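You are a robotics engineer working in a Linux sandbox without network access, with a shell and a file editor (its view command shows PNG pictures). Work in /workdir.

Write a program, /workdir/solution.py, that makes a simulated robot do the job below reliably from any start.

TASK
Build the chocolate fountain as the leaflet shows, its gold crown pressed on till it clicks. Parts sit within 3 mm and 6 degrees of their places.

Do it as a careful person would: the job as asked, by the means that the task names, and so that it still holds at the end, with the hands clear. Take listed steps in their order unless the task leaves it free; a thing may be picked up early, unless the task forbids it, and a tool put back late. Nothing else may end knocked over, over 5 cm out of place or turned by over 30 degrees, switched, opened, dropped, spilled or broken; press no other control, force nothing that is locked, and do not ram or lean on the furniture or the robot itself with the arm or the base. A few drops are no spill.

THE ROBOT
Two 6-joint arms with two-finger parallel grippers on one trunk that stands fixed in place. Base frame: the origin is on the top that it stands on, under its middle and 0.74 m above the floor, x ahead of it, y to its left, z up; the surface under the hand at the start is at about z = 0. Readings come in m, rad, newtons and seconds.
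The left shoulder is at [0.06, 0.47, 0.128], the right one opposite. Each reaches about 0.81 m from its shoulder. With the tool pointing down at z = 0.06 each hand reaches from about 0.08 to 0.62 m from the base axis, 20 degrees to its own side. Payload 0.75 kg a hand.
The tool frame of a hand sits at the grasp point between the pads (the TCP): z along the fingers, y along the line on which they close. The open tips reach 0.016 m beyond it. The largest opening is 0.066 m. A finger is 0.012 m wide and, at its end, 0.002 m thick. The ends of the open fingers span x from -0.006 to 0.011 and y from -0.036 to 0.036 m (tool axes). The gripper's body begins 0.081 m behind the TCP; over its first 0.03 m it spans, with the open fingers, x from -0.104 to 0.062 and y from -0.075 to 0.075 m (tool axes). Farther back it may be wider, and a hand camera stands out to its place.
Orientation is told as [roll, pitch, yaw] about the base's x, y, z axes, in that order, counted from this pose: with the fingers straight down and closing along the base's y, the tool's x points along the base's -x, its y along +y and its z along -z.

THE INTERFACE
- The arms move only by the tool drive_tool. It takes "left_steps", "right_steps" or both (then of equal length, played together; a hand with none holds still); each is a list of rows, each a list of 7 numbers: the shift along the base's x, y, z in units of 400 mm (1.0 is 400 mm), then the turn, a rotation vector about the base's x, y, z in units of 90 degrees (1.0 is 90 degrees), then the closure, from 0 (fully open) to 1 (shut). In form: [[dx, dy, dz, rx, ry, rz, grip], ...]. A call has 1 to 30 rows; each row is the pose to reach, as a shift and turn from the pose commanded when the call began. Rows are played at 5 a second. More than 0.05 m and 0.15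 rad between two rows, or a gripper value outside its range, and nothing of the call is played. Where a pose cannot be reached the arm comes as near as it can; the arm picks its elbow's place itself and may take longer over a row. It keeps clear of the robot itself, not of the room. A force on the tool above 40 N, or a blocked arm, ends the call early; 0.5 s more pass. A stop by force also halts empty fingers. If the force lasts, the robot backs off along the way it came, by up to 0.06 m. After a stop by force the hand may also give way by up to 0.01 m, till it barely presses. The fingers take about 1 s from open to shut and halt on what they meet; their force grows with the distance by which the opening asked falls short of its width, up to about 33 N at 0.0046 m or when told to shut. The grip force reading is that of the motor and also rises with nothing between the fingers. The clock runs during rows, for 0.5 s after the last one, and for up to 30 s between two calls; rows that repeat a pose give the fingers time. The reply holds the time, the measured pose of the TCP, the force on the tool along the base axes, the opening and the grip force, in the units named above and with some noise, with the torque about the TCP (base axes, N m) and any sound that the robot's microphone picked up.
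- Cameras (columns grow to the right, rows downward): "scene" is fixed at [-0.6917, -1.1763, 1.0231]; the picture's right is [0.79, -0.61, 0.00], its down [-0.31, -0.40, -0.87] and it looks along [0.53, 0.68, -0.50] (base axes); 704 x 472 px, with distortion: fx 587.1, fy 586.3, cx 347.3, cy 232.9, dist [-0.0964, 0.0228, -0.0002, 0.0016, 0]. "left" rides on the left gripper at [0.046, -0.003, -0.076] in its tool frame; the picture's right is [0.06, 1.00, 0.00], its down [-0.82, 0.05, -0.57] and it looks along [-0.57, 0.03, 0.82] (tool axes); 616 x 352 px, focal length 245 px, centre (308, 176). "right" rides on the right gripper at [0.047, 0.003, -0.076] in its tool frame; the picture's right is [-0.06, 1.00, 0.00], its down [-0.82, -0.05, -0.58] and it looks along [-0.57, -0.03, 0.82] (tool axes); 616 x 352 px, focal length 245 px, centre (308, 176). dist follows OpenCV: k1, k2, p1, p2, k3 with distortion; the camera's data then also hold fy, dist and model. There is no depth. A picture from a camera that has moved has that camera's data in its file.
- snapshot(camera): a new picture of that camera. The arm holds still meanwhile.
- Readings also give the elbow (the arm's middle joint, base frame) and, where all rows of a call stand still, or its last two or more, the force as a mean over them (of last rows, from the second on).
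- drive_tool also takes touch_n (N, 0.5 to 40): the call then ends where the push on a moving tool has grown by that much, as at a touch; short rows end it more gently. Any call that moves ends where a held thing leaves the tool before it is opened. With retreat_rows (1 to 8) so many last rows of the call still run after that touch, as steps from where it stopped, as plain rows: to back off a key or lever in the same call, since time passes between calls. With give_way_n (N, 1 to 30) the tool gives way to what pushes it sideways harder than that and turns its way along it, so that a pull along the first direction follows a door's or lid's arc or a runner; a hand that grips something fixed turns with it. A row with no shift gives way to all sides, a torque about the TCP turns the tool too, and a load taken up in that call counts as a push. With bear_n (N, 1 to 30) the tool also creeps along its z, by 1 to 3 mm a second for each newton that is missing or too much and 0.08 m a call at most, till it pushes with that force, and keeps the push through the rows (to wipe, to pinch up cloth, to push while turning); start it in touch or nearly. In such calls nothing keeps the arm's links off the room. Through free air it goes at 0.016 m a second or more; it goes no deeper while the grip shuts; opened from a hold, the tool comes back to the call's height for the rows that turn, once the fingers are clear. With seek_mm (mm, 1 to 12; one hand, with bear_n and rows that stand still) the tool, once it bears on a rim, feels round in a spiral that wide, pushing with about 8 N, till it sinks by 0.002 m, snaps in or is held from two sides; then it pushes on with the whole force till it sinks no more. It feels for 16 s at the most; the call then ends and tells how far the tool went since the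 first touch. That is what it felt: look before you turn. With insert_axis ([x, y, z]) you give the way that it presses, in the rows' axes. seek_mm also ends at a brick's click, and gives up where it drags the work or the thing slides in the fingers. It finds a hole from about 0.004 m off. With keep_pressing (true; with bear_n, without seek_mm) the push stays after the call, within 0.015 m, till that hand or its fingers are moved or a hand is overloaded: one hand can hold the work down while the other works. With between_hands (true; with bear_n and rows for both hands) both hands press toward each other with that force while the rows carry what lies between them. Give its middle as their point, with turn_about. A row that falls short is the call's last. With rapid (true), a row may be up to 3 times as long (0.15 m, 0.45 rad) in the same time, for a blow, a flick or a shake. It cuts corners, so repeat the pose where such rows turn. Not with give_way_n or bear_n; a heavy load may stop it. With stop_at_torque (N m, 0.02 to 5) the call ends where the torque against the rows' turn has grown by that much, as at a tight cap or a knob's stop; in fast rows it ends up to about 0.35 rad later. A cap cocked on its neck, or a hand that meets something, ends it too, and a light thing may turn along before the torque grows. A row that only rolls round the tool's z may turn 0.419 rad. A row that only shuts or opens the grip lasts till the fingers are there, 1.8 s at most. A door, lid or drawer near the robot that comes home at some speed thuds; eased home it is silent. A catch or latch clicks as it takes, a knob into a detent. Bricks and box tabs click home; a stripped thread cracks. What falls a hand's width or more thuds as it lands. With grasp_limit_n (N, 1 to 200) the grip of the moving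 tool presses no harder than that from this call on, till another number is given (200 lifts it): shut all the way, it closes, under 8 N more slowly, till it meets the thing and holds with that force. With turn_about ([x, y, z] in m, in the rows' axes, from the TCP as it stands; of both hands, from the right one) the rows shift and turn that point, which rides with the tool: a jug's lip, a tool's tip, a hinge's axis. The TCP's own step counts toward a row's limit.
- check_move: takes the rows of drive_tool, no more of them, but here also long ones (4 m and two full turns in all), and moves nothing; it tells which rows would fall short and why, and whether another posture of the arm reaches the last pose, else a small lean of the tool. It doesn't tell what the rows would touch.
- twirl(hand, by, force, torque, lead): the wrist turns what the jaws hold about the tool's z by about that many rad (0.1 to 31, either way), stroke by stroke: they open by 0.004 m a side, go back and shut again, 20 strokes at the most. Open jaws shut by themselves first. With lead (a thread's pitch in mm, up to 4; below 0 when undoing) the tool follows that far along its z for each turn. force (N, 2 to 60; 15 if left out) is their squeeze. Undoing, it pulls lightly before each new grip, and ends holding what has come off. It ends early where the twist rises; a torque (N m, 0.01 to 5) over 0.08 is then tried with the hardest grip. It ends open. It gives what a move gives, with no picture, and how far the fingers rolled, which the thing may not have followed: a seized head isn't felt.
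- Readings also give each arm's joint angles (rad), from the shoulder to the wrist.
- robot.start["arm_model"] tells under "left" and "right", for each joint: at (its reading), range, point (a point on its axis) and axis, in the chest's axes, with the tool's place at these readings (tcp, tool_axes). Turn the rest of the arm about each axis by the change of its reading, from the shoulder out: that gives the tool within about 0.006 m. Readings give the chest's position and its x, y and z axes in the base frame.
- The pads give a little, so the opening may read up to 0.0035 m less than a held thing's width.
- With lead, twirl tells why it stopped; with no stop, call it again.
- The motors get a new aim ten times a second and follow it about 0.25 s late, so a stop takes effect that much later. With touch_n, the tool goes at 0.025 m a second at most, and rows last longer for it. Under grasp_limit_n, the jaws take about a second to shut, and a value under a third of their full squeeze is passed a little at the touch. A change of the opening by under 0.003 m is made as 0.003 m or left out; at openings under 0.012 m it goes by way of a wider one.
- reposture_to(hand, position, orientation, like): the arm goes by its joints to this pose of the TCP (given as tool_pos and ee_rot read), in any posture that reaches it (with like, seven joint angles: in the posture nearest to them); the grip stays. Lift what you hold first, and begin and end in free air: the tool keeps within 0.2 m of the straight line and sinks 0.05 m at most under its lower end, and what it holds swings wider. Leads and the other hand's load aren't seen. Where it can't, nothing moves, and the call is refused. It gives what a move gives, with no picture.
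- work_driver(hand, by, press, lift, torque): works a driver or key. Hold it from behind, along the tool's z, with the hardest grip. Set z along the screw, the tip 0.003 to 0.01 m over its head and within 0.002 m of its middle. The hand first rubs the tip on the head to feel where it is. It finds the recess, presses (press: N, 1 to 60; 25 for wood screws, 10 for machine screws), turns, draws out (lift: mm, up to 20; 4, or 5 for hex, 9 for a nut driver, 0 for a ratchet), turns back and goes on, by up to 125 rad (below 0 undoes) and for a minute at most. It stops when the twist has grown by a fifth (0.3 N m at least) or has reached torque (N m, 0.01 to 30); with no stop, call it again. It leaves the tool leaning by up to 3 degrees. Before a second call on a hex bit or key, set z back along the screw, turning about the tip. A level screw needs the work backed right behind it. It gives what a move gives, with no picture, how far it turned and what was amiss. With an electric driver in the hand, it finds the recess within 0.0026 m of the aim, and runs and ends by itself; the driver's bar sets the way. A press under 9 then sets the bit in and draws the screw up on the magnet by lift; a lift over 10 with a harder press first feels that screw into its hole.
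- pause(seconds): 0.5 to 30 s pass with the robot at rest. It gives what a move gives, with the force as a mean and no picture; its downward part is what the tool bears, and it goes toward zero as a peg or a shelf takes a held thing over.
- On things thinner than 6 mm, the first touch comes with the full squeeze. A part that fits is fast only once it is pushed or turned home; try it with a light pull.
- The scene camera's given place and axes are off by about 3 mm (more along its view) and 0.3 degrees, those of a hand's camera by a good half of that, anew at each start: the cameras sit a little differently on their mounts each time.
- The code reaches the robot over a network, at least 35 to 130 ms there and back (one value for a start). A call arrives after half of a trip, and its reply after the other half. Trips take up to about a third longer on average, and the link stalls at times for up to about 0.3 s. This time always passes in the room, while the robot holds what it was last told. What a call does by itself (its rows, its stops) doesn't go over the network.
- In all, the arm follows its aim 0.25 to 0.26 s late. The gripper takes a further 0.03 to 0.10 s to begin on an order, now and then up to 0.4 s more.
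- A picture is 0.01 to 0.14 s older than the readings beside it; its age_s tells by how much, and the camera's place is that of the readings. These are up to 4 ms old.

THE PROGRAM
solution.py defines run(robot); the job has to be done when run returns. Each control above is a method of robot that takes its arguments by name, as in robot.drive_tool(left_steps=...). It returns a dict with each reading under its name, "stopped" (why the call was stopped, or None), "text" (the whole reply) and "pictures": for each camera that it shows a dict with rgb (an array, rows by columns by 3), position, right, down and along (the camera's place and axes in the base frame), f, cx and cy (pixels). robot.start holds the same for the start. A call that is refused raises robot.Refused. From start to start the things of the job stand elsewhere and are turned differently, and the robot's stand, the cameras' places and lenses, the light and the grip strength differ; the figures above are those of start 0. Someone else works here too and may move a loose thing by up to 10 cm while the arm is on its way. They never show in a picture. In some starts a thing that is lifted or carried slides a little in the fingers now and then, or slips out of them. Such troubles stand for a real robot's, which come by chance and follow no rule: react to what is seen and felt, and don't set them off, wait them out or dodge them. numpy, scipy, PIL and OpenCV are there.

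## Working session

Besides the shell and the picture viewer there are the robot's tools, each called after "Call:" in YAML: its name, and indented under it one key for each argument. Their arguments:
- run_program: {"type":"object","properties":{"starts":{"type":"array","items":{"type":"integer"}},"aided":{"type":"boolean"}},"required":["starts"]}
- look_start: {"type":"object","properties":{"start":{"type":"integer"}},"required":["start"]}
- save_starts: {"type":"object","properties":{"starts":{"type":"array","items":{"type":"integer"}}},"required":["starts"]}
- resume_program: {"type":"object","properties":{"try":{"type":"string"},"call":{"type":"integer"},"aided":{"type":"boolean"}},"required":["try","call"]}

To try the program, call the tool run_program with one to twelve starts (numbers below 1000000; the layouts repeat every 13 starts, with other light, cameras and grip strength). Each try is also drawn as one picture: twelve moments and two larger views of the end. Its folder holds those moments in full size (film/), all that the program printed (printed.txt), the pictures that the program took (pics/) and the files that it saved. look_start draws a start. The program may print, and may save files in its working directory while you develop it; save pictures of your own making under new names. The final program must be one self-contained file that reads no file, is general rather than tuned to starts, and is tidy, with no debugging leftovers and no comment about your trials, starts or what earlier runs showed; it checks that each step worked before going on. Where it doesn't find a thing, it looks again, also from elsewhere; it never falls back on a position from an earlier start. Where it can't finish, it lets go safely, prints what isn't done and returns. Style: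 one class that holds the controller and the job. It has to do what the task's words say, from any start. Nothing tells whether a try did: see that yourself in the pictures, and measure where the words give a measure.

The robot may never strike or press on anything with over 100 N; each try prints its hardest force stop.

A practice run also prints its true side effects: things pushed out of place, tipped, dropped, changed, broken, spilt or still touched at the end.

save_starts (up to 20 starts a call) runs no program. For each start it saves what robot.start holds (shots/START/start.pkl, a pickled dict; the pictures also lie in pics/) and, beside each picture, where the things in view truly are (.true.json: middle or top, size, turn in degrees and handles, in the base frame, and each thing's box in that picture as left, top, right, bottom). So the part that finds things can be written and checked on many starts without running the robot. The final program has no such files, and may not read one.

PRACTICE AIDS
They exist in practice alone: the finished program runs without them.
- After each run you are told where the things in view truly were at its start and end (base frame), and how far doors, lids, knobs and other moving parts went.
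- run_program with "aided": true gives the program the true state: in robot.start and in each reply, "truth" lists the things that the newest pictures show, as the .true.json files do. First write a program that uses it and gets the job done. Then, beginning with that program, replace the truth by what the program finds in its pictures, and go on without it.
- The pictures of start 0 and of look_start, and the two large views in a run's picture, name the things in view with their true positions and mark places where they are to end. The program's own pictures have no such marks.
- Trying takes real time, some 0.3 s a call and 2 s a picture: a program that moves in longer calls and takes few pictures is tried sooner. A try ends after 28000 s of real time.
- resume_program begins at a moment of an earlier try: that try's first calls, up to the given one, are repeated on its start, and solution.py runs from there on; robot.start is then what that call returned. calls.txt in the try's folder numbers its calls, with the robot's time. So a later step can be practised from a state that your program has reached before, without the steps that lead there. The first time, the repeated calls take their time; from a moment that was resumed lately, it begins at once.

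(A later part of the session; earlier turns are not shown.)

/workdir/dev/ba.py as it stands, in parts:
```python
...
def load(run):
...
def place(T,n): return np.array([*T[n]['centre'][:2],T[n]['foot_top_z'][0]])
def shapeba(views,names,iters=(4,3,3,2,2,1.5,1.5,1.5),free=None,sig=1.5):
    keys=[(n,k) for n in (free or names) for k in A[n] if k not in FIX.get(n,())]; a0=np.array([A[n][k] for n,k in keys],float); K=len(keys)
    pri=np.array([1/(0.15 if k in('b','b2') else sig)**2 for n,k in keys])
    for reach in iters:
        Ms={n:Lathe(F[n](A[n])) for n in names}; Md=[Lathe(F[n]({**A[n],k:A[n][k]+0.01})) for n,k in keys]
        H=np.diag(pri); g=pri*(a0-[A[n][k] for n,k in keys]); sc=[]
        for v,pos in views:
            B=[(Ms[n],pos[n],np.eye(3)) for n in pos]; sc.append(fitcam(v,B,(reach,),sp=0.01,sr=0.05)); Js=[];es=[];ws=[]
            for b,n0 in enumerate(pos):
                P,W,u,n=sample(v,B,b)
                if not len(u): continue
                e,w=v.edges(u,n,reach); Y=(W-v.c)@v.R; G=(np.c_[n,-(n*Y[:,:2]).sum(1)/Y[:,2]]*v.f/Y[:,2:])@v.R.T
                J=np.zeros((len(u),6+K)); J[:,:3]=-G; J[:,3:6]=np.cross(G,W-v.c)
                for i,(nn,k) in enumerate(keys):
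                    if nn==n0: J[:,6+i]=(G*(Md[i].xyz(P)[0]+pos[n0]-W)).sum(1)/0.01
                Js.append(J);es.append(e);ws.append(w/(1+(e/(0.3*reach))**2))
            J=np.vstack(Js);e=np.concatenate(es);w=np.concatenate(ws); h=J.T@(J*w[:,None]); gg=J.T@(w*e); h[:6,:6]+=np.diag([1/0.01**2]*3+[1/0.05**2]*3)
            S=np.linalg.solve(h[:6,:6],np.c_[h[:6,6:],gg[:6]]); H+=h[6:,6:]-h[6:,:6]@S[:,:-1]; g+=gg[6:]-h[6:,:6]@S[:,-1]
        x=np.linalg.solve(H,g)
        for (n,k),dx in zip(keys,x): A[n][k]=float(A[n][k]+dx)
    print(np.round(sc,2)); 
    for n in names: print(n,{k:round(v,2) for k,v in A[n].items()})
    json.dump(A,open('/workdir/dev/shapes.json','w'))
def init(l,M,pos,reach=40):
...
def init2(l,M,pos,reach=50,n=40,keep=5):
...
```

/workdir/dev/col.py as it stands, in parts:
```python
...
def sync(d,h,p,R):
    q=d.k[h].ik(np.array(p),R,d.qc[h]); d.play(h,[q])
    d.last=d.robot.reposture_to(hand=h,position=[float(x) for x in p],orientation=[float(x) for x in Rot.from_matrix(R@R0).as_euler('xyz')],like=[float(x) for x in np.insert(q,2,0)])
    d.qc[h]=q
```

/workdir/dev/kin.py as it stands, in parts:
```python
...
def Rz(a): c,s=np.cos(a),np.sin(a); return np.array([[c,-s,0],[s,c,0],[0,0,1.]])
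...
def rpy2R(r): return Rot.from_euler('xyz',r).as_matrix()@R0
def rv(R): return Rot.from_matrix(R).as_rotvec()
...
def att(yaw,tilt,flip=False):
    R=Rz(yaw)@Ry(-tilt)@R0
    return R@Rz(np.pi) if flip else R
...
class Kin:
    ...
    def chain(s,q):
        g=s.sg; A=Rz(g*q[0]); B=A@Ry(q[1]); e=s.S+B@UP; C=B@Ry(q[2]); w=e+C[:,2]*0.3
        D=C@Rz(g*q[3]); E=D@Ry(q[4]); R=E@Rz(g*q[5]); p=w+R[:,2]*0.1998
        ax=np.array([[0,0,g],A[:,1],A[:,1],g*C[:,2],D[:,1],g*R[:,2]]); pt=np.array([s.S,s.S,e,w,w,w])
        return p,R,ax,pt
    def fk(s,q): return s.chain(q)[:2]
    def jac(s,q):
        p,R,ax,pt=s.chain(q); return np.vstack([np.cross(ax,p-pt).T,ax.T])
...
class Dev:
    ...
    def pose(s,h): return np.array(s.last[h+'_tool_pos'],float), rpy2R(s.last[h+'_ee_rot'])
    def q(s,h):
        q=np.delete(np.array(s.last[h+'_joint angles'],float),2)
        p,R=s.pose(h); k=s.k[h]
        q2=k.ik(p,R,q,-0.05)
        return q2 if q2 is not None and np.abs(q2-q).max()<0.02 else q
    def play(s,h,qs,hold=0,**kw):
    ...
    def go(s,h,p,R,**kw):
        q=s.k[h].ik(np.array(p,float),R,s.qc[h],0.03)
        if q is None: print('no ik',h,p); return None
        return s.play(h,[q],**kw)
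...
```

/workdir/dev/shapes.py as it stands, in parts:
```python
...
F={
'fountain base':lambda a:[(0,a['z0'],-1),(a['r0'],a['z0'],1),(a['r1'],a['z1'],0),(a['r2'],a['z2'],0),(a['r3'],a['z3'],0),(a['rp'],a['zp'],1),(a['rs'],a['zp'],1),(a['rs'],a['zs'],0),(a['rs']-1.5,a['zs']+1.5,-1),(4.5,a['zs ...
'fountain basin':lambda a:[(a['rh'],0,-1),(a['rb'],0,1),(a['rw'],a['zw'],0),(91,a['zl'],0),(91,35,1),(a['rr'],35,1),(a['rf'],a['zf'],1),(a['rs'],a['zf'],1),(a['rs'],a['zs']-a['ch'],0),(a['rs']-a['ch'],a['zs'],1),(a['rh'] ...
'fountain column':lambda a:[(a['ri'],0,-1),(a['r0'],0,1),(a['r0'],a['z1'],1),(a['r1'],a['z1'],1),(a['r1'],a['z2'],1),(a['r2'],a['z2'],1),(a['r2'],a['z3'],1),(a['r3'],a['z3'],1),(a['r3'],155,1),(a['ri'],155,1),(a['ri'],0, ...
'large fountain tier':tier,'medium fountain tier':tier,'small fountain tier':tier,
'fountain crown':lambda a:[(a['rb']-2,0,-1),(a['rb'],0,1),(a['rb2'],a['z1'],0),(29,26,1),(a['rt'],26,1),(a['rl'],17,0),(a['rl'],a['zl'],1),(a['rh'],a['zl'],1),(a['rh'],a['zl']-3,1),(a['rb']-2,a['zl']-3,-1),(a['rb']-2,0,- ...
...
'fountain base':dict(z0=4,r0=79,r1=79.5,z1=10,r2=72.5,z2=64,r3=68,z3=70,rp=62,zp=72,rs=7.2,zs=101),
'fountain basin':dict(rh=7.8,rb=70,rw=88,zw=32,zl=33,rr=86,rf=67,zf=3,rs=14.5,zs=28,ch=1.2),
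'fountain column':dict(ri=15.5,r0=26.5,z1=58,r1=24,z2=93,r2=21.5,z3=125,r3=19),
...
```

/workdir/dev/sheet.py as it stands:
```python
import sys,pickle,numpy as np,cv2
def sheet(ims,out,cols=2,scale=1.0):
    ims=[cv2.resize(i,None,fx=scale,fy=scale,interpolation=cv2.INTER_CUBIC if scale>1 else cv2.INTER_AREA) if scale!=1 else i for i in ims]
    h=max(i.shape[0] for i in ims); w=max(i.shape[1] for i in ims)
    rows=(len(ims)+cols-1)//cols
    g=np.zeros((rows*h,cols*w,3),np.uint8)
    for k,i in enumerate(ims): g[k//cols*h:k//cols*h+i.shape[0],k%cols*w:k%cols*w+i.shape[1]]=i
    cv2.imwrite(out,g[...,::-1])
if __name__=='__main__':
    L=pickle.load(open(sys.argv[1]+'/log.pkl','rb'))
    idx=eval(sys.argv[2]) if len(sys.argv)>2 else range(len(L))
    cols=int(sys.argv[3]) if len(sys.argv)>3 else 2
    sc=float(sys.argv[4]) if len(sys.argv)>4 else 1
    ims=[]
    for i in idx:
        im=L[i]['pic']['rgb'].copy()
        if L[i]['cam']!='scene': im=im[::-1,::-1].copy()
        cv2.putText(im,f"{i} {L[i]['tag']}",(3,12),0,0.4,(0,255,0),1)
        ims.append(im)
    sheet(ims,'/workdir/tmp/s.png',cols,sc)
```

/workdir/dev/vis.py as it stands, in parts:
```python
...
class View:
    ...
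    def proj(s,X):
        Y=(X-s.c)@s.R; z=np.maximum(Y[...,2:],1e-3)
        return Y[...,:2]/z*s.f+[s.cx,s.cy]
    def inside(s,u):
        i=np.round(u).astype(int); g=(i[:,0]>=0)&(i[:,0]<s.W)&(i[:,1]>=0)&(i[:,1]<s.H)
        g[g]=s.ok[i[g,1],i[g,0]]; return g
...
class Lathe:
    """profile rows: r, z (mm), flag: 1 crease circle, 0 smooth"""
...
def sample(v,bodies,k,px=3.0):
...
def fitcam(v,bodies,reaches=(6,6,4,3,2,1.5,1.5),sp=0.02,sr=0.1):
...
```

View /workdir/tmp/s.png

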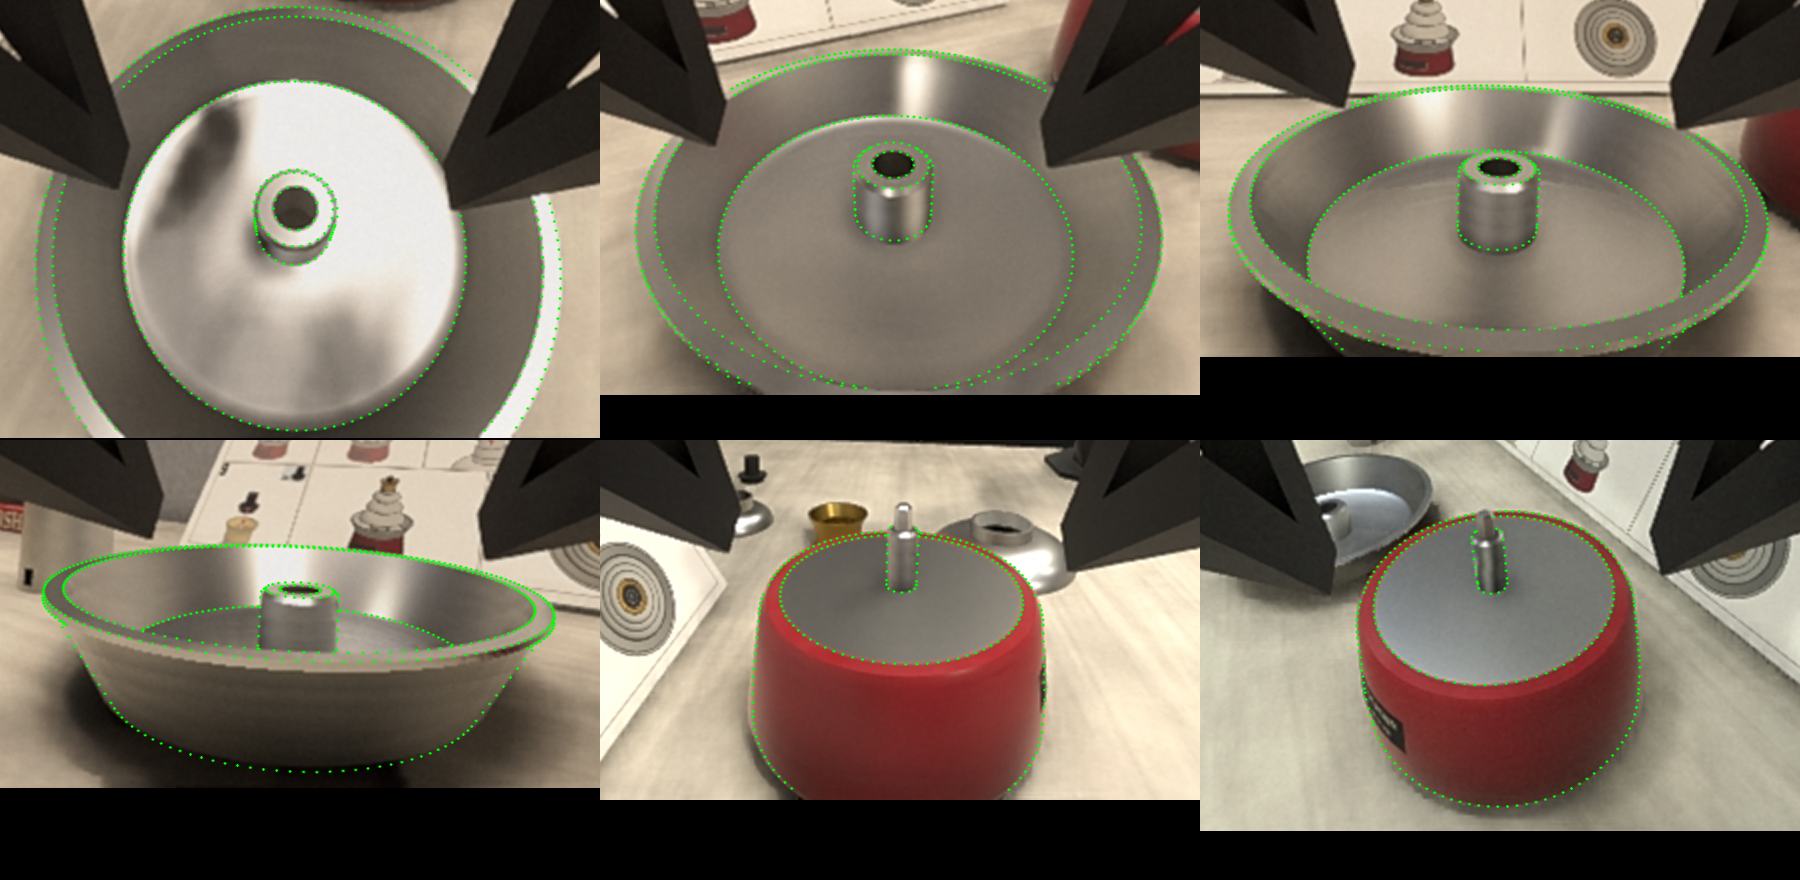

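```bash
cd /workdir; python3 - <<'E'
import re
s=open('dev/shapes.py').read()
s=s.replace("(a['rf'],a['zf'],1),(a['rs'],a['zf'],1)","(a['rf'],a['zf'],1),(a['rf']-4,a['zg'],-1),(a['rs'],a['zg'],1)").replace("dict(rh=7.8,rb=70","dict(zg=4,rh=7.8,rb=70").replace("(91,a['zl'],0)","(91,a['zl'],1)")
open('dev/shapes.py','w').write(s)
import json
A=json.load(open('dev/shapes.json')); A['fountain basin'].update(zl=32,zw=31.9); A['auger'].update(rb=13.5,z1=17,rc=7); json.dump(A,open('dev/shapes.json','w'))
E
cat > tmp/b4.py <<'E'
import sys; sys.path.insert(0,'dev')
from ba import *
out={}; allviews=[]
for run in('006_start7','006_start8'):
    L,M,T=load(run); names=[n for n in A if n in T and n not in('auger',)]; pos={n:place(T,n) for n in names}; B=[(Lathe(F[n](A[n])),pos[n],np.eye(3)) for n in pos]
    for l in L:
        v=init2(l,M,{'fountain base':pos['fountain base']},n=14,keep=2); c0,R0_=v.c.copy(),v.R.copy(); best=None
        S=[sample(v,B,k) for k in range(1,len(B))]; W=np.vstack([x[1] for x in S]); n=np.vstack([x[3] for x in S]); AB=cv2.GaussianBlur(v.AB,(0,0),1.5); o=np.c_[n[:,0]**2-n[:,1]**2,2*n[:,0]*n[:,1]]
        for a in np.arange(-0.12,0.12,0.004):
            Q=Rz(a); v.c=pos['fountain base']+Q@(c0-pos['fountain base']); v.R=Q@R0_; u=v.proj(W); g=v.inside(u); i=np.round(u[g]).astype(int); sc=(AB[i[:,1],i[:,0]]*o[g]).sum()
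            if best is None or sc>best[0]: best=(sc,v.c,v.R)
        sc,v.c,v.R=best; fitcam(v,B,(3,2,1.5),sp=0.01,sr=0.05); allviews.append((v,pos)); v.l=l; v.run=run; v.sc=sc
good=[x for x in allviews if x[0].sc>25]
shapeba(good[::2],names,iters=(2,2,1.5,1.5,1.5),free=['fountain base','fountain basin'],sig=3)
for v,pos in allviews:
    B=[(Lathe(F[n](A[n])),pos[n],np.eye(3)) for n in pos]; sc=fitcam(v,B,(2,1.5,1.5),sp=0.01,sr=0.05)
    out.setdefault(v.run,[]).append(dict(c=v.c,R=v.R,sc=sc,side=v.sc,H=v.H6,l={k:(x if k!='pic' else {a:b for a,b in x.items() if a!='rgb'}) for k,x in v.l.items()}))
pickle.dump(out,open('tmp/truecams.pkl','wb'))
E
time python3 tmp/b4.py | tail -11; cat > tmp/b5.py <<'E'
import sys; sys.path.insert(0,'dev')
from kin import *
np.set_printoptions(precision=2)
D=pickle.load(open('tmp/truecams.pkl','rb'))
for run in D:
  for h in('left','right'):
    k=Kin(h); print(run,h)
    for i,d in enumerate([d for d in D[run] if d['l']['cam']==h]):
        l=d['l']; pic=l['pic']; Rc=np.array([pic['right'],pic['down'],pic['along']]).T; Q=d['R']@Rc.T
        p=np.array(l['last'][h+'_tool_pos']); R=rpy2R(l['last'][h+'_ee_rot']); pt=d['c']+Q@(p-pic['position'])
        dq=np.linalg.solve(k.jac(l['q'][h]),np.r_[pt-p,rv(Q)])
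        if i<13: print(i,l['tag'][-3:],'%.2f %3d'%(d['sc'],d['side']),'dp',(pt-p)*1e3,'w tool',np.degrees(R.T@rv(Q)),'dq',np.degrees(dq))
E
python3 tmp/b5.py
```

```text
[0.79 0.77 0.66 0.68 0.64 0.73 0.62 0.72 0.68 0.75 0.81 0.74 0.7  0.73 0.67 0.77 0.72 0.74 0.76 0.6  0.71 0.69 0.78 0.58 0.75 0.69 0.77 0.8  0.77 0.53 0.64 0.74 0.81 0.77 0.69 0.67 0.77 0.68 0.68
 0.76 0.68 0.58 0.74 0.76 0.76 0.83 0.73 0.79 0.76 0.66 0.75 0.77 0.81 0.73 0.75 0.75 0.82 0.71 0.76 0.81 0.77 0.83 0.57 0.76 0.72 0.77 0.75 0.82]
fountain base {'z0': 4.36, 'r0': 78.36, 'r1': 77.44, 'z1': 26.44, 'r2': 72.9, 'z2': 62.48, 'r3': 69.51, 'z3': 68.91, 'rp': 62.62, 'zp': 69.42, 'rs': 7.96, 'zs': 100.04}
fountain basin {'zg': 3.82, 'rh': 8.1, 'rb': 69.05, 'rw': 88.37, 'zw': 32.28, 'zl': 32.73, 'rr': 85.39, 'rf': 68.71, 'zf': 6.51, 'rs': 15.37, 'zs': 29.93, 'ch': 1.77}
fountain column {'ri': 15.8, 'r0': 26.5, 'z1': 57.72, 'r1': 24.04, 'z2': 92.71, 'r2': 21.57, 'z3': 124.85, 'r3': 19.08}
large fountain tier {'R': 68, 'H': 34, 'ro': 27.69, 'ri': 24.74, 'zc': 22.78, 'z0': 1.3, 'b': 1.33, 'b2': 0.76, 'zi': 20.44}
medium fountain tier {'R': 55, 'H': 31, 'ro': 25.01, 'ri': 21.98, 'zc': 19.9, 'z0': 0.87, 'b': 1.02, 'b2': -0.1, 'zi': 17.53}
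small fountain tier {'R': 43, 'H': 28, 'ro': 22.49, 'ri': 19.49, 'zc': 17.35, 'z0': 0.26, 'b': 1.34, 'b2': 0.64, 'zi': 14.54}
fountain crown {'rb': 23.02, 'rb2': 22.99, 'z1': 16.85, 'rt': 25.91, 'rl': 20.03, 'zl': 15.07, 'rh': 15.93}
auger guide {'rh': 3.42, 'rb': 14.07, 'z1': 7.68, 'R': 18.5, 'z2': 10.72, 'rk': 10.0}
auger holder {'z1': 6.01, 'r1': 36.06, 'z2': 6.31, 'rs': 8.0}
006_start7 left
0 eft 0.79 108 dp [ 0.28 -1.68  1.26] w tool [-2.19 -0.15  0.5 ] dq [ 0.67 -1.07  1.28 -0.76 -2.65  0.28]
1 eft 0.72 187 dp [-2.12 -6.09  1.84] w tool [ 0.06 -2.11  0.14] dq [ 0.9  -0.74  1.09 -0.96 -2.25  0.74]
2 eft 0.78 179 dp [-1.68 -6.42  0.81] w tool [-1.21 -1.82  0.15] dq [ 0.88 -1.13  1.94 -0.98 -2.81  0.51]
3 eft 0.74 186 dp [-1.63 -5.49  3.22] w tool [-1.67 -1.42  0.33] dq [ 1.04 -0.75  0.76 -1.25 -2.13  0.9 ]
4 eft 0.69 204 dp [-3.65 -5.86  3.67] w tool [ 0.26 -2.03  0.45] dq [ 1.15 -0.52  0.46 -1.16 -1.67  1.04]
5 eft 0.70 173 dp [-4.16 -6.06  4.33] w tool [ 0.6  -1.96  0.35] dq [ 1.08 -0.52  0.46 -1.13 -1.63  1.11]
6 rev 0.69 170 dp [-4.42 -6.21  4.43] w tool [ 0.61 -1.92  0.36] dq [ 1.11 -0.49  0.41 -1.14 -1.58  1.13]
7 rev 0.72 175 dp [-4.04 -6.07  4.19] w tool [ 0.59 -1.97  0.34] dq [ 1.05 -0.51  0.49 -1.13 -1.66  1.1 ]
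8 eft 0.70 179 dp [-4.6  -6.49  3.76] w tool [ 0.97 -1.84  0.41] dq [ 1.09 -0.45  0.44 -1.07 -1.64  1.04]
9 eft 0.73 231 dp [-2.18 -5.46  3.98] w tool [-0.82 -1.95  0.38] dq [ 1.08 -0.62  0.52 -1.27 -1.86  1.04]
10 eft 0.73 164 dp [-4.88 -6.54  4.29] w tool [ 1.02 -1.75  0.37] dq [ 0.97 -0.49  0.5  -1.07 -1.64  1.11]
11 eft 0.73 196 dp [-1.65 -5.82  0.78] w tool [ 0.08 -2.11  0.1 ] dq [ 0.8  -1.14  1.96 -0.88 -2.76  0.51]
12 eft 0.65 187 dp [-8.89 -7.03  2.97] w tool [ 1.86 -0.91  0.43] dq [ 1.3  -0.28  0.16 -0.75 -1.08  0.93]
006_start7 right
0 ght 0.73  61 dp [ 1.03 -8.4   3.03] w tool [-1.15  2.74  1.76] dq [-1.04  1.39 -3.13  1.23  4.48  0.91]
1 ght 0.80 244 dp [ 0.68 -9.8   2.29] w tool [-1.95  1.84  1.61] dq [-1.06  0.83 -2.03  1.1   3.76  0.84]
2 ght 0.76 236 dp [-0.03 -7.87  1.45] w tool [-2.67  0.48  2.05] dq [-1.29  0.55 -1.19  1.3   3.6   0.68]
3 ght 0.69 251 dp [ 1.01 -8.54  1.25] w tool [-0.27  2.86  2.03] dq [-1.09  0.69 -1.79  1.37  3.68  0.77]
4 ght 0.62 157 dp [ 0.9  -8.51  1.5 ] w tool [-0.56  2.79  2.06] dq [-1.11  0.58 -1.55  1.33  3.55  0.79]
5 ght 0.70 133 dp [-0.46 -6.35 -2.47] w tool [-1.84  1.72  2.67] dq [-1.59  0.19 -0.43  2.63  3.08 -0.6 ]
6 rev 0.71 136 dp [-0.07 -5.96 -2.72] w tool [-1.84  1.75  2.59] dq [-1.63  0.29 -0.52  2.72  3.14 -0.77]
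7 rev 0.68 123 dp [-0.51 -6.49 -2.73] w tool [-1.87  1.71  2.65] dq [-1.64  0.19 -0.37  2.73  3.04 -0.74]
8 ght 0.69 195 dp [ 3.54 -9.19 -3.35] w tool [0.36 2.65 2.95] dq [-1.39  0.03 -0.51  2.74  2.71 -0.45]
9 ght 0.77 160 dp [-1.04 -7.82 -0.14] w tool [-2.11  1.5   2.21] dq [-1.36  0.22 -0.68  1.53  3.22  0.38]
10 ght 0.78 202 dp [-0.54 -8.28  0.2 ] w tool [-2.05  1.51  2.09] dq [-1.19  0.23 -0.73  1.35  3.11  0.6 ]
11 ght 0.79 199 dp [ 0.6  -9.19  2.24] w tool [-1.95  2.    1.82] dq [-1.12  0.57 -1.52  1.27  3.55  0.76]
12 ght 0.67 178 dp [ 0.97 -8.8   1.15] w tool [-0.39  2.51  1.88] dq [-1.1   0.22 -0.73  1.33  2.69  0.74]
006_start8 left
0 eft 0.69 157 dp [-2.42 -1.52  6.68] w tool [ 1.93  0.41 -2.36] dq [-0.39 -0.39 -0.62  1.86  0.21  2.5 ]
1 eft 0.79 123 dp [1.42 2.41 6.83] w tool [-0.45 -1.65 -3.32] dq [-0.98 -0.9   0.4   1.65  0.1   2.01]
2 eft 0.69 172 dp [-4.13 -1.43  6.49] w tool [ 1.83 -0.1  -3.2 ] dq [-0.17 -0.82 -0.02  1.65 -0.05  2.76]
3 eft 0.81 166 dp [-2.65 -1.15  6.13] w tool [ 1.58 -1.11 -2.81] dq [-0.39 -0.8   0.12  1.73 -0.17  2.38]
4 eft 0.78 128 dp [-2.09  0.12  7.54] w tool [ 1.01 -1.39 -3.24] dq [-0.53 -0.83 -0.08  1.69  0.16  2.38]
5 eft 0.71 184 dp [-5.84 -0.52  6.51] w tool [ 1.66 -0.08 -3.73] dq [ 0.11 -0.96 -0.19  1.57  0.24  3.03]
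6 rev 0.70 180 dp [-6.16 -0.5   6.32] w tool [ 1.63 -0.03 -3.73] dq [ 0.17 -0.93 -0.2   1.54  0.27  3.07]
7 rev 0.71 172 dp [-6.1  -0.73  6.16] w tool [ 1.66 -0.07 -3.74] dq [ 0.17 -0.94 -0.17  1.55  0.21  3.09]
8 eft 0.70 195 dp [-5.81 -0.65  5.82] w tool [ 1.53  0.09 -3.89] dq [ 0.16 -0.91 -0.11  1.55  0.17  3.02]
9 eft 0.66 168 dp [-6.44 -1.05  5.49] w tool [ 1.47  0.47 -3.9 ] dq [ 0.28 -0.8  -0.27  1.6   0.3   3.08]
10 eft 0.78 159 dp [-3.72  0.14  6.97] w tool [ 1.47 -0.91 -3.48] dq [-0.34 -1.01  0.03  1.7   0.06  2.54]
11 eft 0.69 182 dp [-5.71 -0.38  4.6 ] w tool [ 1.37  0.22 -3.98] dq [ 0.2  -0.99  0.23  1.59 -0.11  2.87]
12 eft 0.69 181 dp [-3.38 -2.14  6.22] w tool [ 1.93 -0.1  -2.97] dq [-0.24 -0.7  -0.09  1.7  -0.13  2.68]
006_start8 right
0 ght 0.78 207 dp [ 0.57 -0.21 11.23] w tool [-0.56 -4.3   4.28] dq [-1.54 -1.46  1.38  5.34 -1.33 -0.08]
1 ght 0.80 229 dp [ 0.36  1.18 10.65] w tool [-0.51 -4.83  3.54] dq [-1.53 -1.39  1.67  5.35 -1.67 -0.22]
2 ght 0.80 240 dp [-1.11  1.34 10.16] w tool [-0.78 -4.96  3.07] dq [-1.46 -1.55  2.03  5.27 -1.94 -0.14]
3 ght 0.82 202 dp [-8.19 -0.19  2.29] w tool [-5.18  0.08  2.14] dq [-1.15 -2.52  3.85  5.23 -2.84  0.95]
4 ght 0.81 218 dp [-7.88  0.17  3.29] w tool [-5.27 -0.49  2.26] dq [-1.23 -2.14  2.96  5.31 -2.36  0.75]
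5 ght 0.74 198 dp [-0.21 -0.59  7.62] w tool [-1.45 -3.    5.3 ] dq [-1.25 -1.35  1.34  5.27 -1.67  0.22]
6 rev 0.77 210 dp [-0.45 -0.95  8.02] w tool [-1.35 -2.98  5.26] dq [-1.2  -1.41  1.33  5.11 -1.59  0.37]
7 rev 0.75 198 dp [-0.32 -0.6   7.46] w tool [-1.48 -2.98  5.26] dq [-1.27 -1.34  1.33  5.24 -1.61  0.22]
8 ght 0.77 130 dp [-3.55 -2.05  2.16] w tool [-2.54 -0.51  5.7 ] dq [-0.93 -1.25  1.34  4.51 -1.7   1.35]
9 ght 0.78 196 dp [-4.03  0.86  8.4 ] w tool [-2.38 -3.84  3.76] dq [-1.36 -1.6   1.66  5.13 -1.6   0.25]
10 ght 0.82 228 dp [-4.48  1.19  7.8 ] w tool [-2.9  -3.85  3.27] dq [-1.34 -1.6   1.89  5.18 -1.78  0.31]
11 ght 0.84 266 dp [-7.04 -0.12  3.91] w tool [-4.26 -3.15  1.51] dq [-1.24 -3.24  5.37  5.18 -3.63  0.65]
12 ght 0.77 144 dp [-8.31  0.1   2.76] w tool [-5.42  0.45  1.78] dq [-1.16 -2.77  4.39  5.34 -3.11  0.93]
real	1m2.616s
user	1m2.017s
sys	0m0.778s
```

```bash
cd /workdir; cat > tmp/b6.py <<'E'
import sys; sys.path.insert(0,'dev')
from kin import *
np.set_printoptions(precision=2)
D=pickle.load(open('tmp/truecams.pkl','rb'))
def sk(v): return np.array([[0,-v[2],v[1]],[v[2],0,-v[0]],[-v[1],v[0],0]])
def feats(k,q):
    p,R,ax,pt=k.chain(q); J=k.jac(q)
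    coms=[(1,(pt[1]+pt[2])/2,0.8),(2,(pt[2]+pt[3])/2,0.8),(5,p-0.11*R[:,2],0.9)]
    tau=np.array([sum(np.cross(c-pt[j],[0,0,-9.81*m])@ax[j] for jj,c,m in coms if jj>=j) for j in range(6)])
    return dict(off=J,sag=(J*tau)[:,[1,2,3,4]],toolp=np.vstack([R,0*R]),toolr=np.vstack([0*R,R]),basep=np.vstack([np.eye(3),0*R]),baser=np.vstack([-sk(p-k.S),np.eye(3)])[:,:2],
       gain=J*q, links=np.vstack([np.c_[pt[2]-pt[1],pt[3]-pt[2]],np.zeros((3,2))]), sin=np.c_[J*np.sin(q),J*np.cos(q)],
       axes=np.hstack([np.vstack([-sk(p-pt[j]),np.eye(3)])@np.c_[ax[j+1 if j!=1 else 2],np.cross(ax[j],ax[j+1]) if j!=1 else (pt[2]-pt[1])/.3][:,1:] for j in range(5)]))
for run in D:
  for h in('left','right'):
    k=Kin(h); E=[];Fs=[];Hs=[]
    for d in [d for d in D[run] if d['l']['cam']==h and d['side']>60]:
        l=d['l']; pic=l['pic']; Rc=Rot.from_matrix(np.array([pic['right'],pic['down'],pic['along']]).T).as_matrix(); Q=d['R']@Rc.T
        p=np.array(l['last'][h+'_tool_pos']); pt=d['c']+Q@(p-pic['position'])
        E.append(np.r_[pt-p,rv(Q)]); Fs.append(feats(k,l['q'][h]))
    E=np.array(E); w=np.r_[1,1,1,.2,.2,.2]; print(run,h,len(E))
    for use in (['off','toolp','toolr'],['off','toolp','toolr','sag'],['off','toolp','toolr','sag','basep','baser'],['off','toolp','toolr','sag','basep','baser','links','axes'],['off','toolp','toolr','sag','basep','baser','gain']):
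        X=np.array([np.hstack([f[u] for u in use]) for f in Fs]); Xw=(X*w[:,None]).reshape(-1,X.shape[2]); y=(E*w).ravel()
        x=np.linalg.solve(Xw.T@Xw+np.eye(X.shape[2])*(0.0002/0.03)**2,Xw.T@y); r=E-X@x
        print('  ',len(x),use[-1],'rms mm',r[:,:3].std(0)*1e3,'deg',np.degrees(r[:,3:].std(0)))
        if use[-1]=='baser':
            i=0
            for u in use: n=Fs[0][u].shape[1]; print('       ',u,x[i:i+n]*1e3,end=''); i+=n
            print()
E
python3 tmp/b6.py
```

```text
006_start7 left 34
   12 toolr rms mm [0.39 0.44 0.85] deg [0.08 0.09 0.06]
   16 sag rms mm [0.36 0.48 0.22] deg [0.11 0.04 0.05]
   21 baser rms mm [0.24 0.19 0.2 ] deg [0.06 0.05 0.06]
        off [  5.07  -6.97   1.9   -9.91 -34.91   1.08]        toolp [-0.42  0.05 -1.95]        toolr [-4.17  1.48 -1.08]        sag [ 0.49 -0.28  1.22  1.35]        basep [-4.98 -0.06 -1.66]        baser [ 2.03 -0.87]
   28 axes rms mm [0.21 0.18 0.15] deg [0.05 0.04 0.05]
   27 gain rms mm [0.23 0.19 0.13] deg [0.05 0.04 0.06]
006_start7 right 34
   12 toolr rms mm [0.38 0.51 0.8 ] deg [0.2  0.17 0.08]
   16 sag rms mm [0.38 0.51 0.47] deg [0.23 0.15 0.08]
   21 baser rms mm [0.28 0.29 0.39] deg [0.09 0.09 0.05]
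        off [ -3.47 -12.53   7.65  17.49  48.14  14.53]        toolp [ 1.36  1.85 -2.12]        toolr [-1.8   2.69 14.53]        sag [ 0.37 -2.27 -2.99 -0.01]        basep [ 9.59 -1.43 -2.88]        baser [-1.82  3.24]
   28 axes rms mm [0.24 0.24 0.33] deg [0.09 0.08 0.05]
   27 gain rms mm [0.27 0.27 0.32] deg [0.09 0.09 0.05]
006_start8 left 34
   12 toolr rms mm [0.63 0.46 0.84] deg [0.06 0.1  0.15]
   16 sag rms mm [0.6  0.54 0.54] deg [0.07 0.07 0.11]
   21 baser rms mm [0.31 0.25 0.26] deg [0.05 0.04 0.09]
        off [ -8.98  -6.99 -25.34  22.29  -1.92  20.58]        toolp [ 1.52 -0.63 -7.54]        toolr [ -0.19  -0.44 -20.58]        sag [-0.1   2.37 -5.65 -7.79]        basep [-3.99  0.53 -4.  ]        baser [ 5.66 13.4 ]
   28 axes rms mm [0.23 0.23 0.18] deg [0.05 0.04 0.09]
   27 gain rms mm [0.29 0.26 0.19] deg [0.05 0.04 0.09]
006_start8 right 34
   12 toolr rms mm [2.02 0.68 2.95] deg [0.33 0.26 0.33]
   16 sag rms mm [2.01 0.8  2.55] deg [0.41 0.16 0.31]
   21 baser rms mm [1.51 0.56 2.02] deg [0.28 0.1  0.29]
        off [ -35.01   17.35 -126.25   81.91   -3.68   -1.78]        toolp [-0.86 -2.58 -4.66]        toolr [ 2.98  1.14 -1.78]        sag [ -0.34  22.26  -3.73 -23.15]        basep [-16.59  -5.    -4.26]        baser [ 2.65 14.54]
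   28 axes rms mm [1.51 0.47 1.92] deg [0.27 0.1  0.28]
   27 gain rms mm [1.49 0.54 1.79] deg [0.3  0.11 0.29]
```

```bash
cd /workdir; cat >> tmp/b6.py <<'E'
    if h=='right':
        use=['off','toolp','toolr','sag','basep','baser']; X=np.array([np.hstack([f[u] for u in use]) for f in Fs]); W=np.ones(len(E))
        for it in range(10):
            Xw=(X*w[:,None]*W[:,None,None]).reshape(-1,X.shape[2]); y=(E*w*W[:,None]).ravel(); x=np.linalg.solve(Xw.T@Xw+np.eye(X.shape[2])*(0.0002/0.03)**2,Xw.T@y); r=E-X@x
            W=1/np.sqrt(1+(np.linalg.norm(r*w,axis=1)/0.0007)**2)
        dd=[d for d in D[run] if d['l']['cam']==h and d['side']>60]
        for i in range(len(E)):
            if W[i]<0.68: print(i,'%.2f'%dd[i]['sc'],dd[i]['l']['q'][h],r[i,:3]*1e3,np.degrees(r[i,3:]),'dq',np.degrees(np.linalg.solve(Fs[i]['off'],r[i])))
        print('med',np.median(np.abs(r[:,:3]),0)*1e3, x*1e3)
E
python3 tmp/b6.py | grep -v -E "rms|off \["
```

```text
006_start7 left 34
006_start7 right 34
0 0.73 [0.97 0.7  0.71 0.02 1.7  0.01] [0.48 0.32 0.48] [-0.18  0.11 -0.04] dq [-0.02  0.5  -1.01 -0.01  0.71  0.03]
3 0.69 [ 1.02  0.44  1.   -0.06  1.48  0.3 ] [0.35 0.31 0.93] [-0.22  0.05 -0.07] dq [ 0.02  0.34 -0.75 -0.09  0.63  0.04]
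4 0.62 [ 1.02  0.4   1.1  -0.03  1.46  0.2 ] [0.32 0.43 0.68] [-0.19  0.03 -0.08] dq [ 0.03  0.29 -0.6  -0.09  0.5   0.09]
8 0.69 [ 1.08 -0.04  1.92 -0.25  0.62  0.41] [-0.89  0.56  0.72] [-0.1   0.26 -0.14] dq [ 0.14  0.06 -0.32  0.14  0.51  0.15]
12 0.67 [ 1.02  0.57  0.95 -0.03  1.55  0.36] [ 0.17 -0.55 -0.76] [ 0.2  -0.13  0.03] dq [-0.05 -0.34  0.74  0.   -0.64 -0.06]
16 0.79 [ 1.    0.79  0.56 -0.01  1.77  0.6 ] [-0.11 -0.86 -0.65] [ 0.1  -0.14  0.04] dq [-0.02 -0.76  1.56 -0.06 -0.95 -0.06]
25 0.67 [ 1.05  0.43  0.97 -0.09  1.51  0.42] [0.15 0.53 0.89] [-0.22 -0.01 -0.18] dq [ 0.08  0.37 -0.78 -0.18  0.62  0.19]
33 0.82 [ 0.95  0.74  0.56  0.07  1.75 -0.4 ] [-0.49  0.08 -0.1 ] [ 0.02 -0.3   0.09] dq [ 0.13 -0.45  0.85 -0.24 -0.59 -0.06]
med [0.19 0.19 0.18] [ -3.4  -16.62   6.4   17.92  48.5   14.54   1.64   1.86  -2.13  -2.19   2.72  14.54   0.5   -1.78  -5.25  -0.95   9.99  -1.16  -3.12  -3.94   3.9 ]
006_start8 left 34
006_start8 right 34
11 0.84 [ 1.06  0.7   0.69  0.06  1.67 -0.34] [-0.72  0.04 -0.15] [ 0.09  0.07 -0.13] dq [ 0.04 -0.2   0.41  0.08 -0.25  0.17]
16 0.82 [ 1.    0.58  0.8   0.11  1.65 -0.62] [-0.28  0.24  0.52] [ 0.06  0.14 -0.07] dq [-0.02  0.06 -0.2   0.15  0.15  0.1 ]
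23 0.76 [ 1.23  0.55  0.75 -0.15  1.69  0.72] [-0.77 -0.24  0.12] [-0.04 -0.1  -0.04] dq [ 0.12 -0.15  0.24 -0.13 -0.07  0.14]
25 0.65 [ 1.34  0.33  1.44 -0.41  1.08  0.98] [ 0.3  -1.08  0.85] [-0.    0.2   0.57] dq [-0.22 -0.34  0.3   0.45 -0.24 -0.9 ]
29 0.40 [ 1.49  0.19  1.61 -0.68  1.05  1.26] [-7.89 -0.02 10.27] [-1.41  0.33 -1.4 ] dq [ 1.26  0.56 -3.19  1.13  4.76 -0.68]
31 0.39 [ 1.49  0.17  1.62 -0.69  1.06  1.25] [-7.76 -0.4   9.96] [-1.31  0.29 -1.32] dq [ 1.24  0.44 -2.92  1.03  4.5  -0.59]
med [0.2  0.16 0.21] [-27.02  -7.47  -0.84  86.83 -12.31   3.11   1.93  -0.76  -1.87  -1.86   3.87   3.11  -0.16  -3.72 -11.06  -6.92  -7.02  -3.3   -4.26  -5.64   5.26]
```

```bash
cd /workdir; cat > dev/e6.py <<'E'
def run(robot):
    d=Dev(robot); rng=np.random.default_rng(2); h='right'; k=d.k[h]; out={}
    d.go('left',[0.25,0.35,0.33],att(0,0.3))
    sync(d,h,[0.375,0,0.25],att(0.98,0.95)); q0=d.qc[h].copy(); print(q0,q0-d.q(h))
    def rec(tag): out.setdefault(tag,[]).append(np.r_[d.qc[h]-q0,d.q(h)-q0,d.last[h+'_ft_force'],d.last[h+'_moment']])
    for a in list(range(1,9))+list(range(7,-9,-1))+list(range(-7,1)):
        d.play(h,[q0+a*0.005]); rec('sweep')
    for a in range(1,21):
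        d.play(h,[q0+a*0.0004]); rec('fine')
    amp=np.array([0.008,0.025,0.025,0.015,0.015,0.012])
    for tr in range(6):
        dq=rng.uniform(-0.01,0.01,6); d.play(h,[q0+rng.choice([-1,1],6)*0.04])
        n=8; d.play(h,[q0+dq+amp*(1-i/n)*(-1)**i for i in range(n+1) for _ in (0,1)]); rec('dither')
    for tr in range(6):
        d.play(h,[q0+(-1)**tr*0.06]); d.play(h,[q0+(-1)**tr*0.06*(1-i/10) for i in range(11)]); rec('slow')
        for t in (0.5,2,8):
            if tr<2: d.last=robot.pause(seconds=t); rec('slow')
    pickle.dump(out,open('out.pkl','wb'))
E
cat dev/kin.py dev/col.py dev/e6.py > solution.py
```

```text
(no output)
```

Call:
run_program:
  starts: [7]
  aided: true

```text
start 7: the program ran to its end; ended at 125 s after 85 calls; force stops 0; side effects: none; picture: runs/008_start7/film.png
truly, at the start (base frame, m): fountain basin middle [0.312, 0.203, 0.018], turned -6.0 degrees; auger middle [0.236, 0.399, 0.093], turned -60.0 degrees; fountain column middle [0.388, 0.398, 0.078], turned 93.0 degrees; large fountain tier middle [0.288, -0.178, 0.017], turned 93.0 degrees; medium fountain tier middle [0.106, -0.274, 0.016], turned -49.0 degrees; small fountain tier middle [0.553, -0.232, 0.014], turned -13.0 degrees; auger guide middle [0.572, -0.362, 0.017], turned 146.0 degrees; fountain crown middle [0.438, -0.204, 0.013], turned -161.0 degrees; fountain base middle [0.375, 0.0, 0.058], turned -90.0 degrees; fountain leaflet middle [0.606, 0.107, 0.133], turned -90.0 degrees; auger holder middle [0.236, 0.399, 0.017], turned -60.0 degrees
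truly, at the end (base frame, m): fountain basin middle [0.312, 0.203, 0.018], turned -6.0 degrees; auger middle [0.236, 0.399, 0.093], turned -60.0 degrees; fountain column middle [0.388, 0.398, 0.078], turned 93.0 degrees; large fountain tier middle [0.288, -0.178, 0.017], turned 93.0 degrees; medium fountain tier middle [0.106, -0.274, 0.016], turned -49.0 degrees; small fountain tier middle [0.553, -0.232, 0.014], turned -13.0 degrees; auger guide middle [0.572, -0.362, 0.017], turned 146.0 degrees; fountain crown middle [0.438, -0.204, 0.013], turned -161.0 degrees; fountain base middle [0.375, 0.0, 0.058], turned -90.0 degrees; fountain leaflet middle [0.606, 0.107, 0.133], turned -90.0 degrees; auger holder middle [0.236, 0.399, 0.017], turned -60.0 degrees; rose bush middle [0.265, 0.61, 0.033], turned -90.0 degrees; rose bush middle [0.33, 0.61, 0.033], turned -90.0 degrees; podium middle [0.405, 0.61, 0.023], turned -90.0 degrees
[ 0.9805  0.1622  1.57   -0.0009  0.4593  0.0011] [ 0.0022 -0.0038 -0.0006  0.0014 -0.0066  0.0013]
```

```bash
cd /workdir; python3 -c "
import pickle,numpy as np,glob
np.set_printoptions(precision=1,suppress=True,linewidth=200,formatter={'float':'{:6.1f}'.format})
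o=pickle.load(open(sorted(glob.glob('runs/*/out.pkl'))[-1],'rb'))
for t,a in o.items():
    print(t)
    for r in a[::(2 if t=='sweep' else 1)]: print('%5.1f'%(r[0]*1e3),'q' if t=='fine' else 'e',r[6:12]*1e3 if t=='fine' else (r[:6]-r[6:12])*1e3,r[12:15])
"
```

```text
sweep
  5.0 e [   3.4   -3.3   -1.9   -1.6   -0.7    6.4] [  -1.1   -2.5    1.0]
 15.0 e [   4.3   -2.0   -0.8   -7.0    2.4    9.4] [  -1.0    1.9    2.8]
 25.0 e [   1.7   -0.9   -3.2    7.0    5.6   -4.7] [   0.9    1.4    4.9]
 35.0 e [   1.6   -2.8   -2.3    4.0    2.8    1.9] [   1.9    1.9    4.7]
 35.0 e [  -5.3   -8.7  -11.7   11.2   -4.0  -16.8] [  -3.1   -6.4   -1.4]
 25.0 e [  -4.5  -17.8  -13.0    2.6   -8.3   -7.3] [  -3.3   -5.3   -3.9]
 15.0 e [  -0.5  -26.9  -13.9  -13.4   -6.4    9.0] [  -3.4   -4.2   -5.2]
  5.0 e [  -4.5  -35.9  -15.8   14.7   -5.2  -14.9] [   0.4    1.6   -5.0]
 -5.0 e [  -2.3  -39.5  -18.3   -2.2   -3.2    0.9] [   1.3    3.7   -5.0]
-15.0 e [  -3.8  -41.5  -15.6    3.7   -3.4   -6.8] [   2.0    4.0   -3.6]
-25.0 e [  -4.7  -40.6  -15.4    5.9   -2.3  -10.2] [   2.1    3.6   -4.0]
-35.0 e [  -3.6  -41.2  -19.6   18.8   -7.0  -17.7] [   0.5    0.4   -5.6]
-35.0 e [   1.6  -35.8  -12.5    8.8   -1.8   -3.9] [   2.1    2.6   -3.8]
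-25.0 e [   3.0  -26.1   -1.3    1.4   -0.4   -1.1] [   4.6    6.2    1.1]
-15.0 e [   3.1  -14.8   -2.5   -2.4    4.0    1.5] [   3.9    6.5    2.9]
 -5.0 e [   2.9   -6.4   -5.1   -4.4    8.6    7.6] [   2.0    0.0    3.6]
fine
  0.4 q [  -0.6    3.6    3.8   -9.3   -8.4    6.3] [   0.8   -0.1    3.6]
  0.8 q [   2.0    4.9    3.2  -17.9   -5.0   16.7] [   1.6    1.9    4.3]
  1.2 q [   2.5    5.2    3.6  -11.7   -4.7   17.8] [   1.4    1.2    2.8]
  1.6 q [   1.5    7.1    6.0   11.2   -2.0   -8.6] [  -1.8   -2.7    0.5]
  2.0 q [   2.5    7.7    5.1    5.7    0.2   -1.9] [  -1.2    0.2    2.4]
  2.4 q [   2.4    7.7    6.8    6.0   -1.4   -2.2] [  -1.2   -0.1    2.7]
  2.8 q [   1.4    8.1    6.7   10.5   -0.7   -9.1] [   1.0   -0.6    3.7]
  3.2 q [   2.2    8.7   11.5    5.6   -2.1   -3.1] [   0.7    1.7    3.7]
  3.6 q [   2.4    8.4   12.9    4.2   -3.3    0.1] [  -0.2   -3.6   -0.2]
  4.0 q [   2.4    9.5   11.0    2.4   -0.5    2.3] [   2.0    1.3    3.7]
  4.4 q [   2.6    9.5   12.0    2.0   -1.5    2.8] [   1.9    2.3    4.1]
  4.8 q [   4.4    8.8   13.7   -1.2   -1.5    6.7] [   3.0    2.1    4.2]
  5.2 q [   4.8    9.1   13.8    1.2   -1.0    9.0] [  -0.8   -1.0    1.8]
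  5.6 q [   5.3    9.6   15.7    2.2   -0.3    7.8] [  -0.5   -3.2    2.5]
  6.0 q [   4.6    9.5   16.8    2.2   -1.3    5.6] [  -1.3   -3.5    0.3]
  6.4 q [   5.5    9.6   17.3    0.6   -1.9    7.6] [  -0.5   -3.1    1.0]
  6.8 q [   6.8   11.0   16.2   -1.7   -1.2   10.5] [   0.0   -2.5    0.8]
  7.2 q [   9.0   10.4   18.1   -5.7    0.5   15.4] [   2.3    1.7    5.2]
  7.6 q [   9.3   10.4   19.8   -3.9   -1.3   17.0] [   2.8    3.1    6.2]
  8.0 q [   9.3   10.4   20.2   -4.0   -0.8   17.1] [   0.5    0.2    3.4]
dither
 -4.8 e [  -3.6  -21.6  -13.8   -0.6    5.7    2.1] [   3.1    5.7    3.4]
  3.1 e [  -1.6  -20.9   -7.4   -2.7    2.9    1.5] [   1.4   -0.7   -1.5]
 -2.2 e [  -1.0  -21.1   -5.0   -7.6   -0.4    8.4] [   3.6    5.2    3.3]
  3.9 e [  -0.1  -21.8   -6.4    6.0    2.1   -3.0] [  -0.4   -1.8   -3.5]
  0.3 e [   0.2  -15.7  -15.0   -0.1    8.6   -0.7] [   3.7    2.9    1.8]
 -3.2 e [  -2.2  -20.8  -15.5   -0.2    7.9   -1.8] [   6.7   10.2    4.3]
slow
  0.0 e [  -2.3  -41.4  -17.0   -6.4   -8.6    8.0] [  -0.8    1.8   -5.4]
  0.0 e [  -1.2  -41.1  -15.3   -8.2   -7.7   10.3] [   1.7    2.6   -4.8]
  0.0 e [  -1.4  -39.0  -14.8   -8.1   -6.2   10.1] [   1.1    4.1   -3.2]
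  0.0 e [  -1.6  -34.1  -12.6   -3.3   -2.3    5.7] [   3.5    4.9   -1.7]
  0.0 e [   1.0   -3.1   -6.9    2.0   11.0    4.1] [   0.4   -0.9    3.0]
  0.0 e [   1.0   -5.4   -7.4   -2.8    5.8    4.8] [  -2.4   -4.0    2.0]
  0.0 e [   0.9   -5.9   -8.6   -5.4    5.5    6.6] [  -2.3   -3.3    0.3]
  0.0 e [   0.1   -8.5   -8.5   -4.4    3.0    4.6] [  -2.3   -3.9   -0.5]
  0.0 e [  -4.7  -44.2  -17.9    2.1   -0.9   -6.8] [  -0.5    0.8   -5.7]
  0.0 e [   1.4   -4.8    2.9    4.5    4.9    0.3] [   0.6    1.7    4.5]
  0.0 e [  -3.0  -40.9  -18.1   -8.5   -4.0    2.5] [   0.0    0.6   -6.6]
  0.0 e [   2.5   -2.7   -0.4   -1.4    3.1    3.9] [   1.1    1.6    4.5]
```

```bash
cd /workdir; cat > dev/e6.py <<'E'
def run(robot):
    d=Dev(robot); rng=np.random.default_rng(2); h='right'; k=d.k[h]; out={}
    np.set_printoptions(formatter={'float':'{:6.1f}'.format})
    d.go('left',[0.25,0.35,0.33],att(0,0.3))
    sync(d,h,[0.375,0,0.25],att(0.98,0.95)); q0=d.qc[h].copy(); p0,Ra=k.fk(q0); Z=Rz(0.98)
    def rec(tag):
        p,R=d.pose(h); pc,Rc=k.fk(d.qc[h])
        print(tag,'cmd',(pc-p0)@Z*1e3,'p',(p-p0)@Z*1e3,'w',rv(R@Ra.T)@Z*1e3,'q',np.delete(d.last[h+'_joint angles'],2)*1e3)
    for a in range(4): d.play(h,[q0]); rec('zero')
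    for a in range(1,13): d.go(h,p0+Z[:,1]*a*0.0003,Ra); rec('lat ')
    for a in range(3): d.play(h,[d.qc[h]],hold=4); rec('zero')
    for a in range(1,9): d.go(h,p0+Z[:,1]*0.0036+Z[:,0]*a*0.0005,Ra,hold=3); rec('rad ')
    for a in range(1,9): d.go(h,p0+Z[:,1]*0.0036+Z[:,0]*0.004-[0,0,0.004*a],Ra); rec('down')
    print(d.last['text'])
E
cat dev/kin.py dev/col.py dev/e6.py > solution.py
```

```text
(no output)
```

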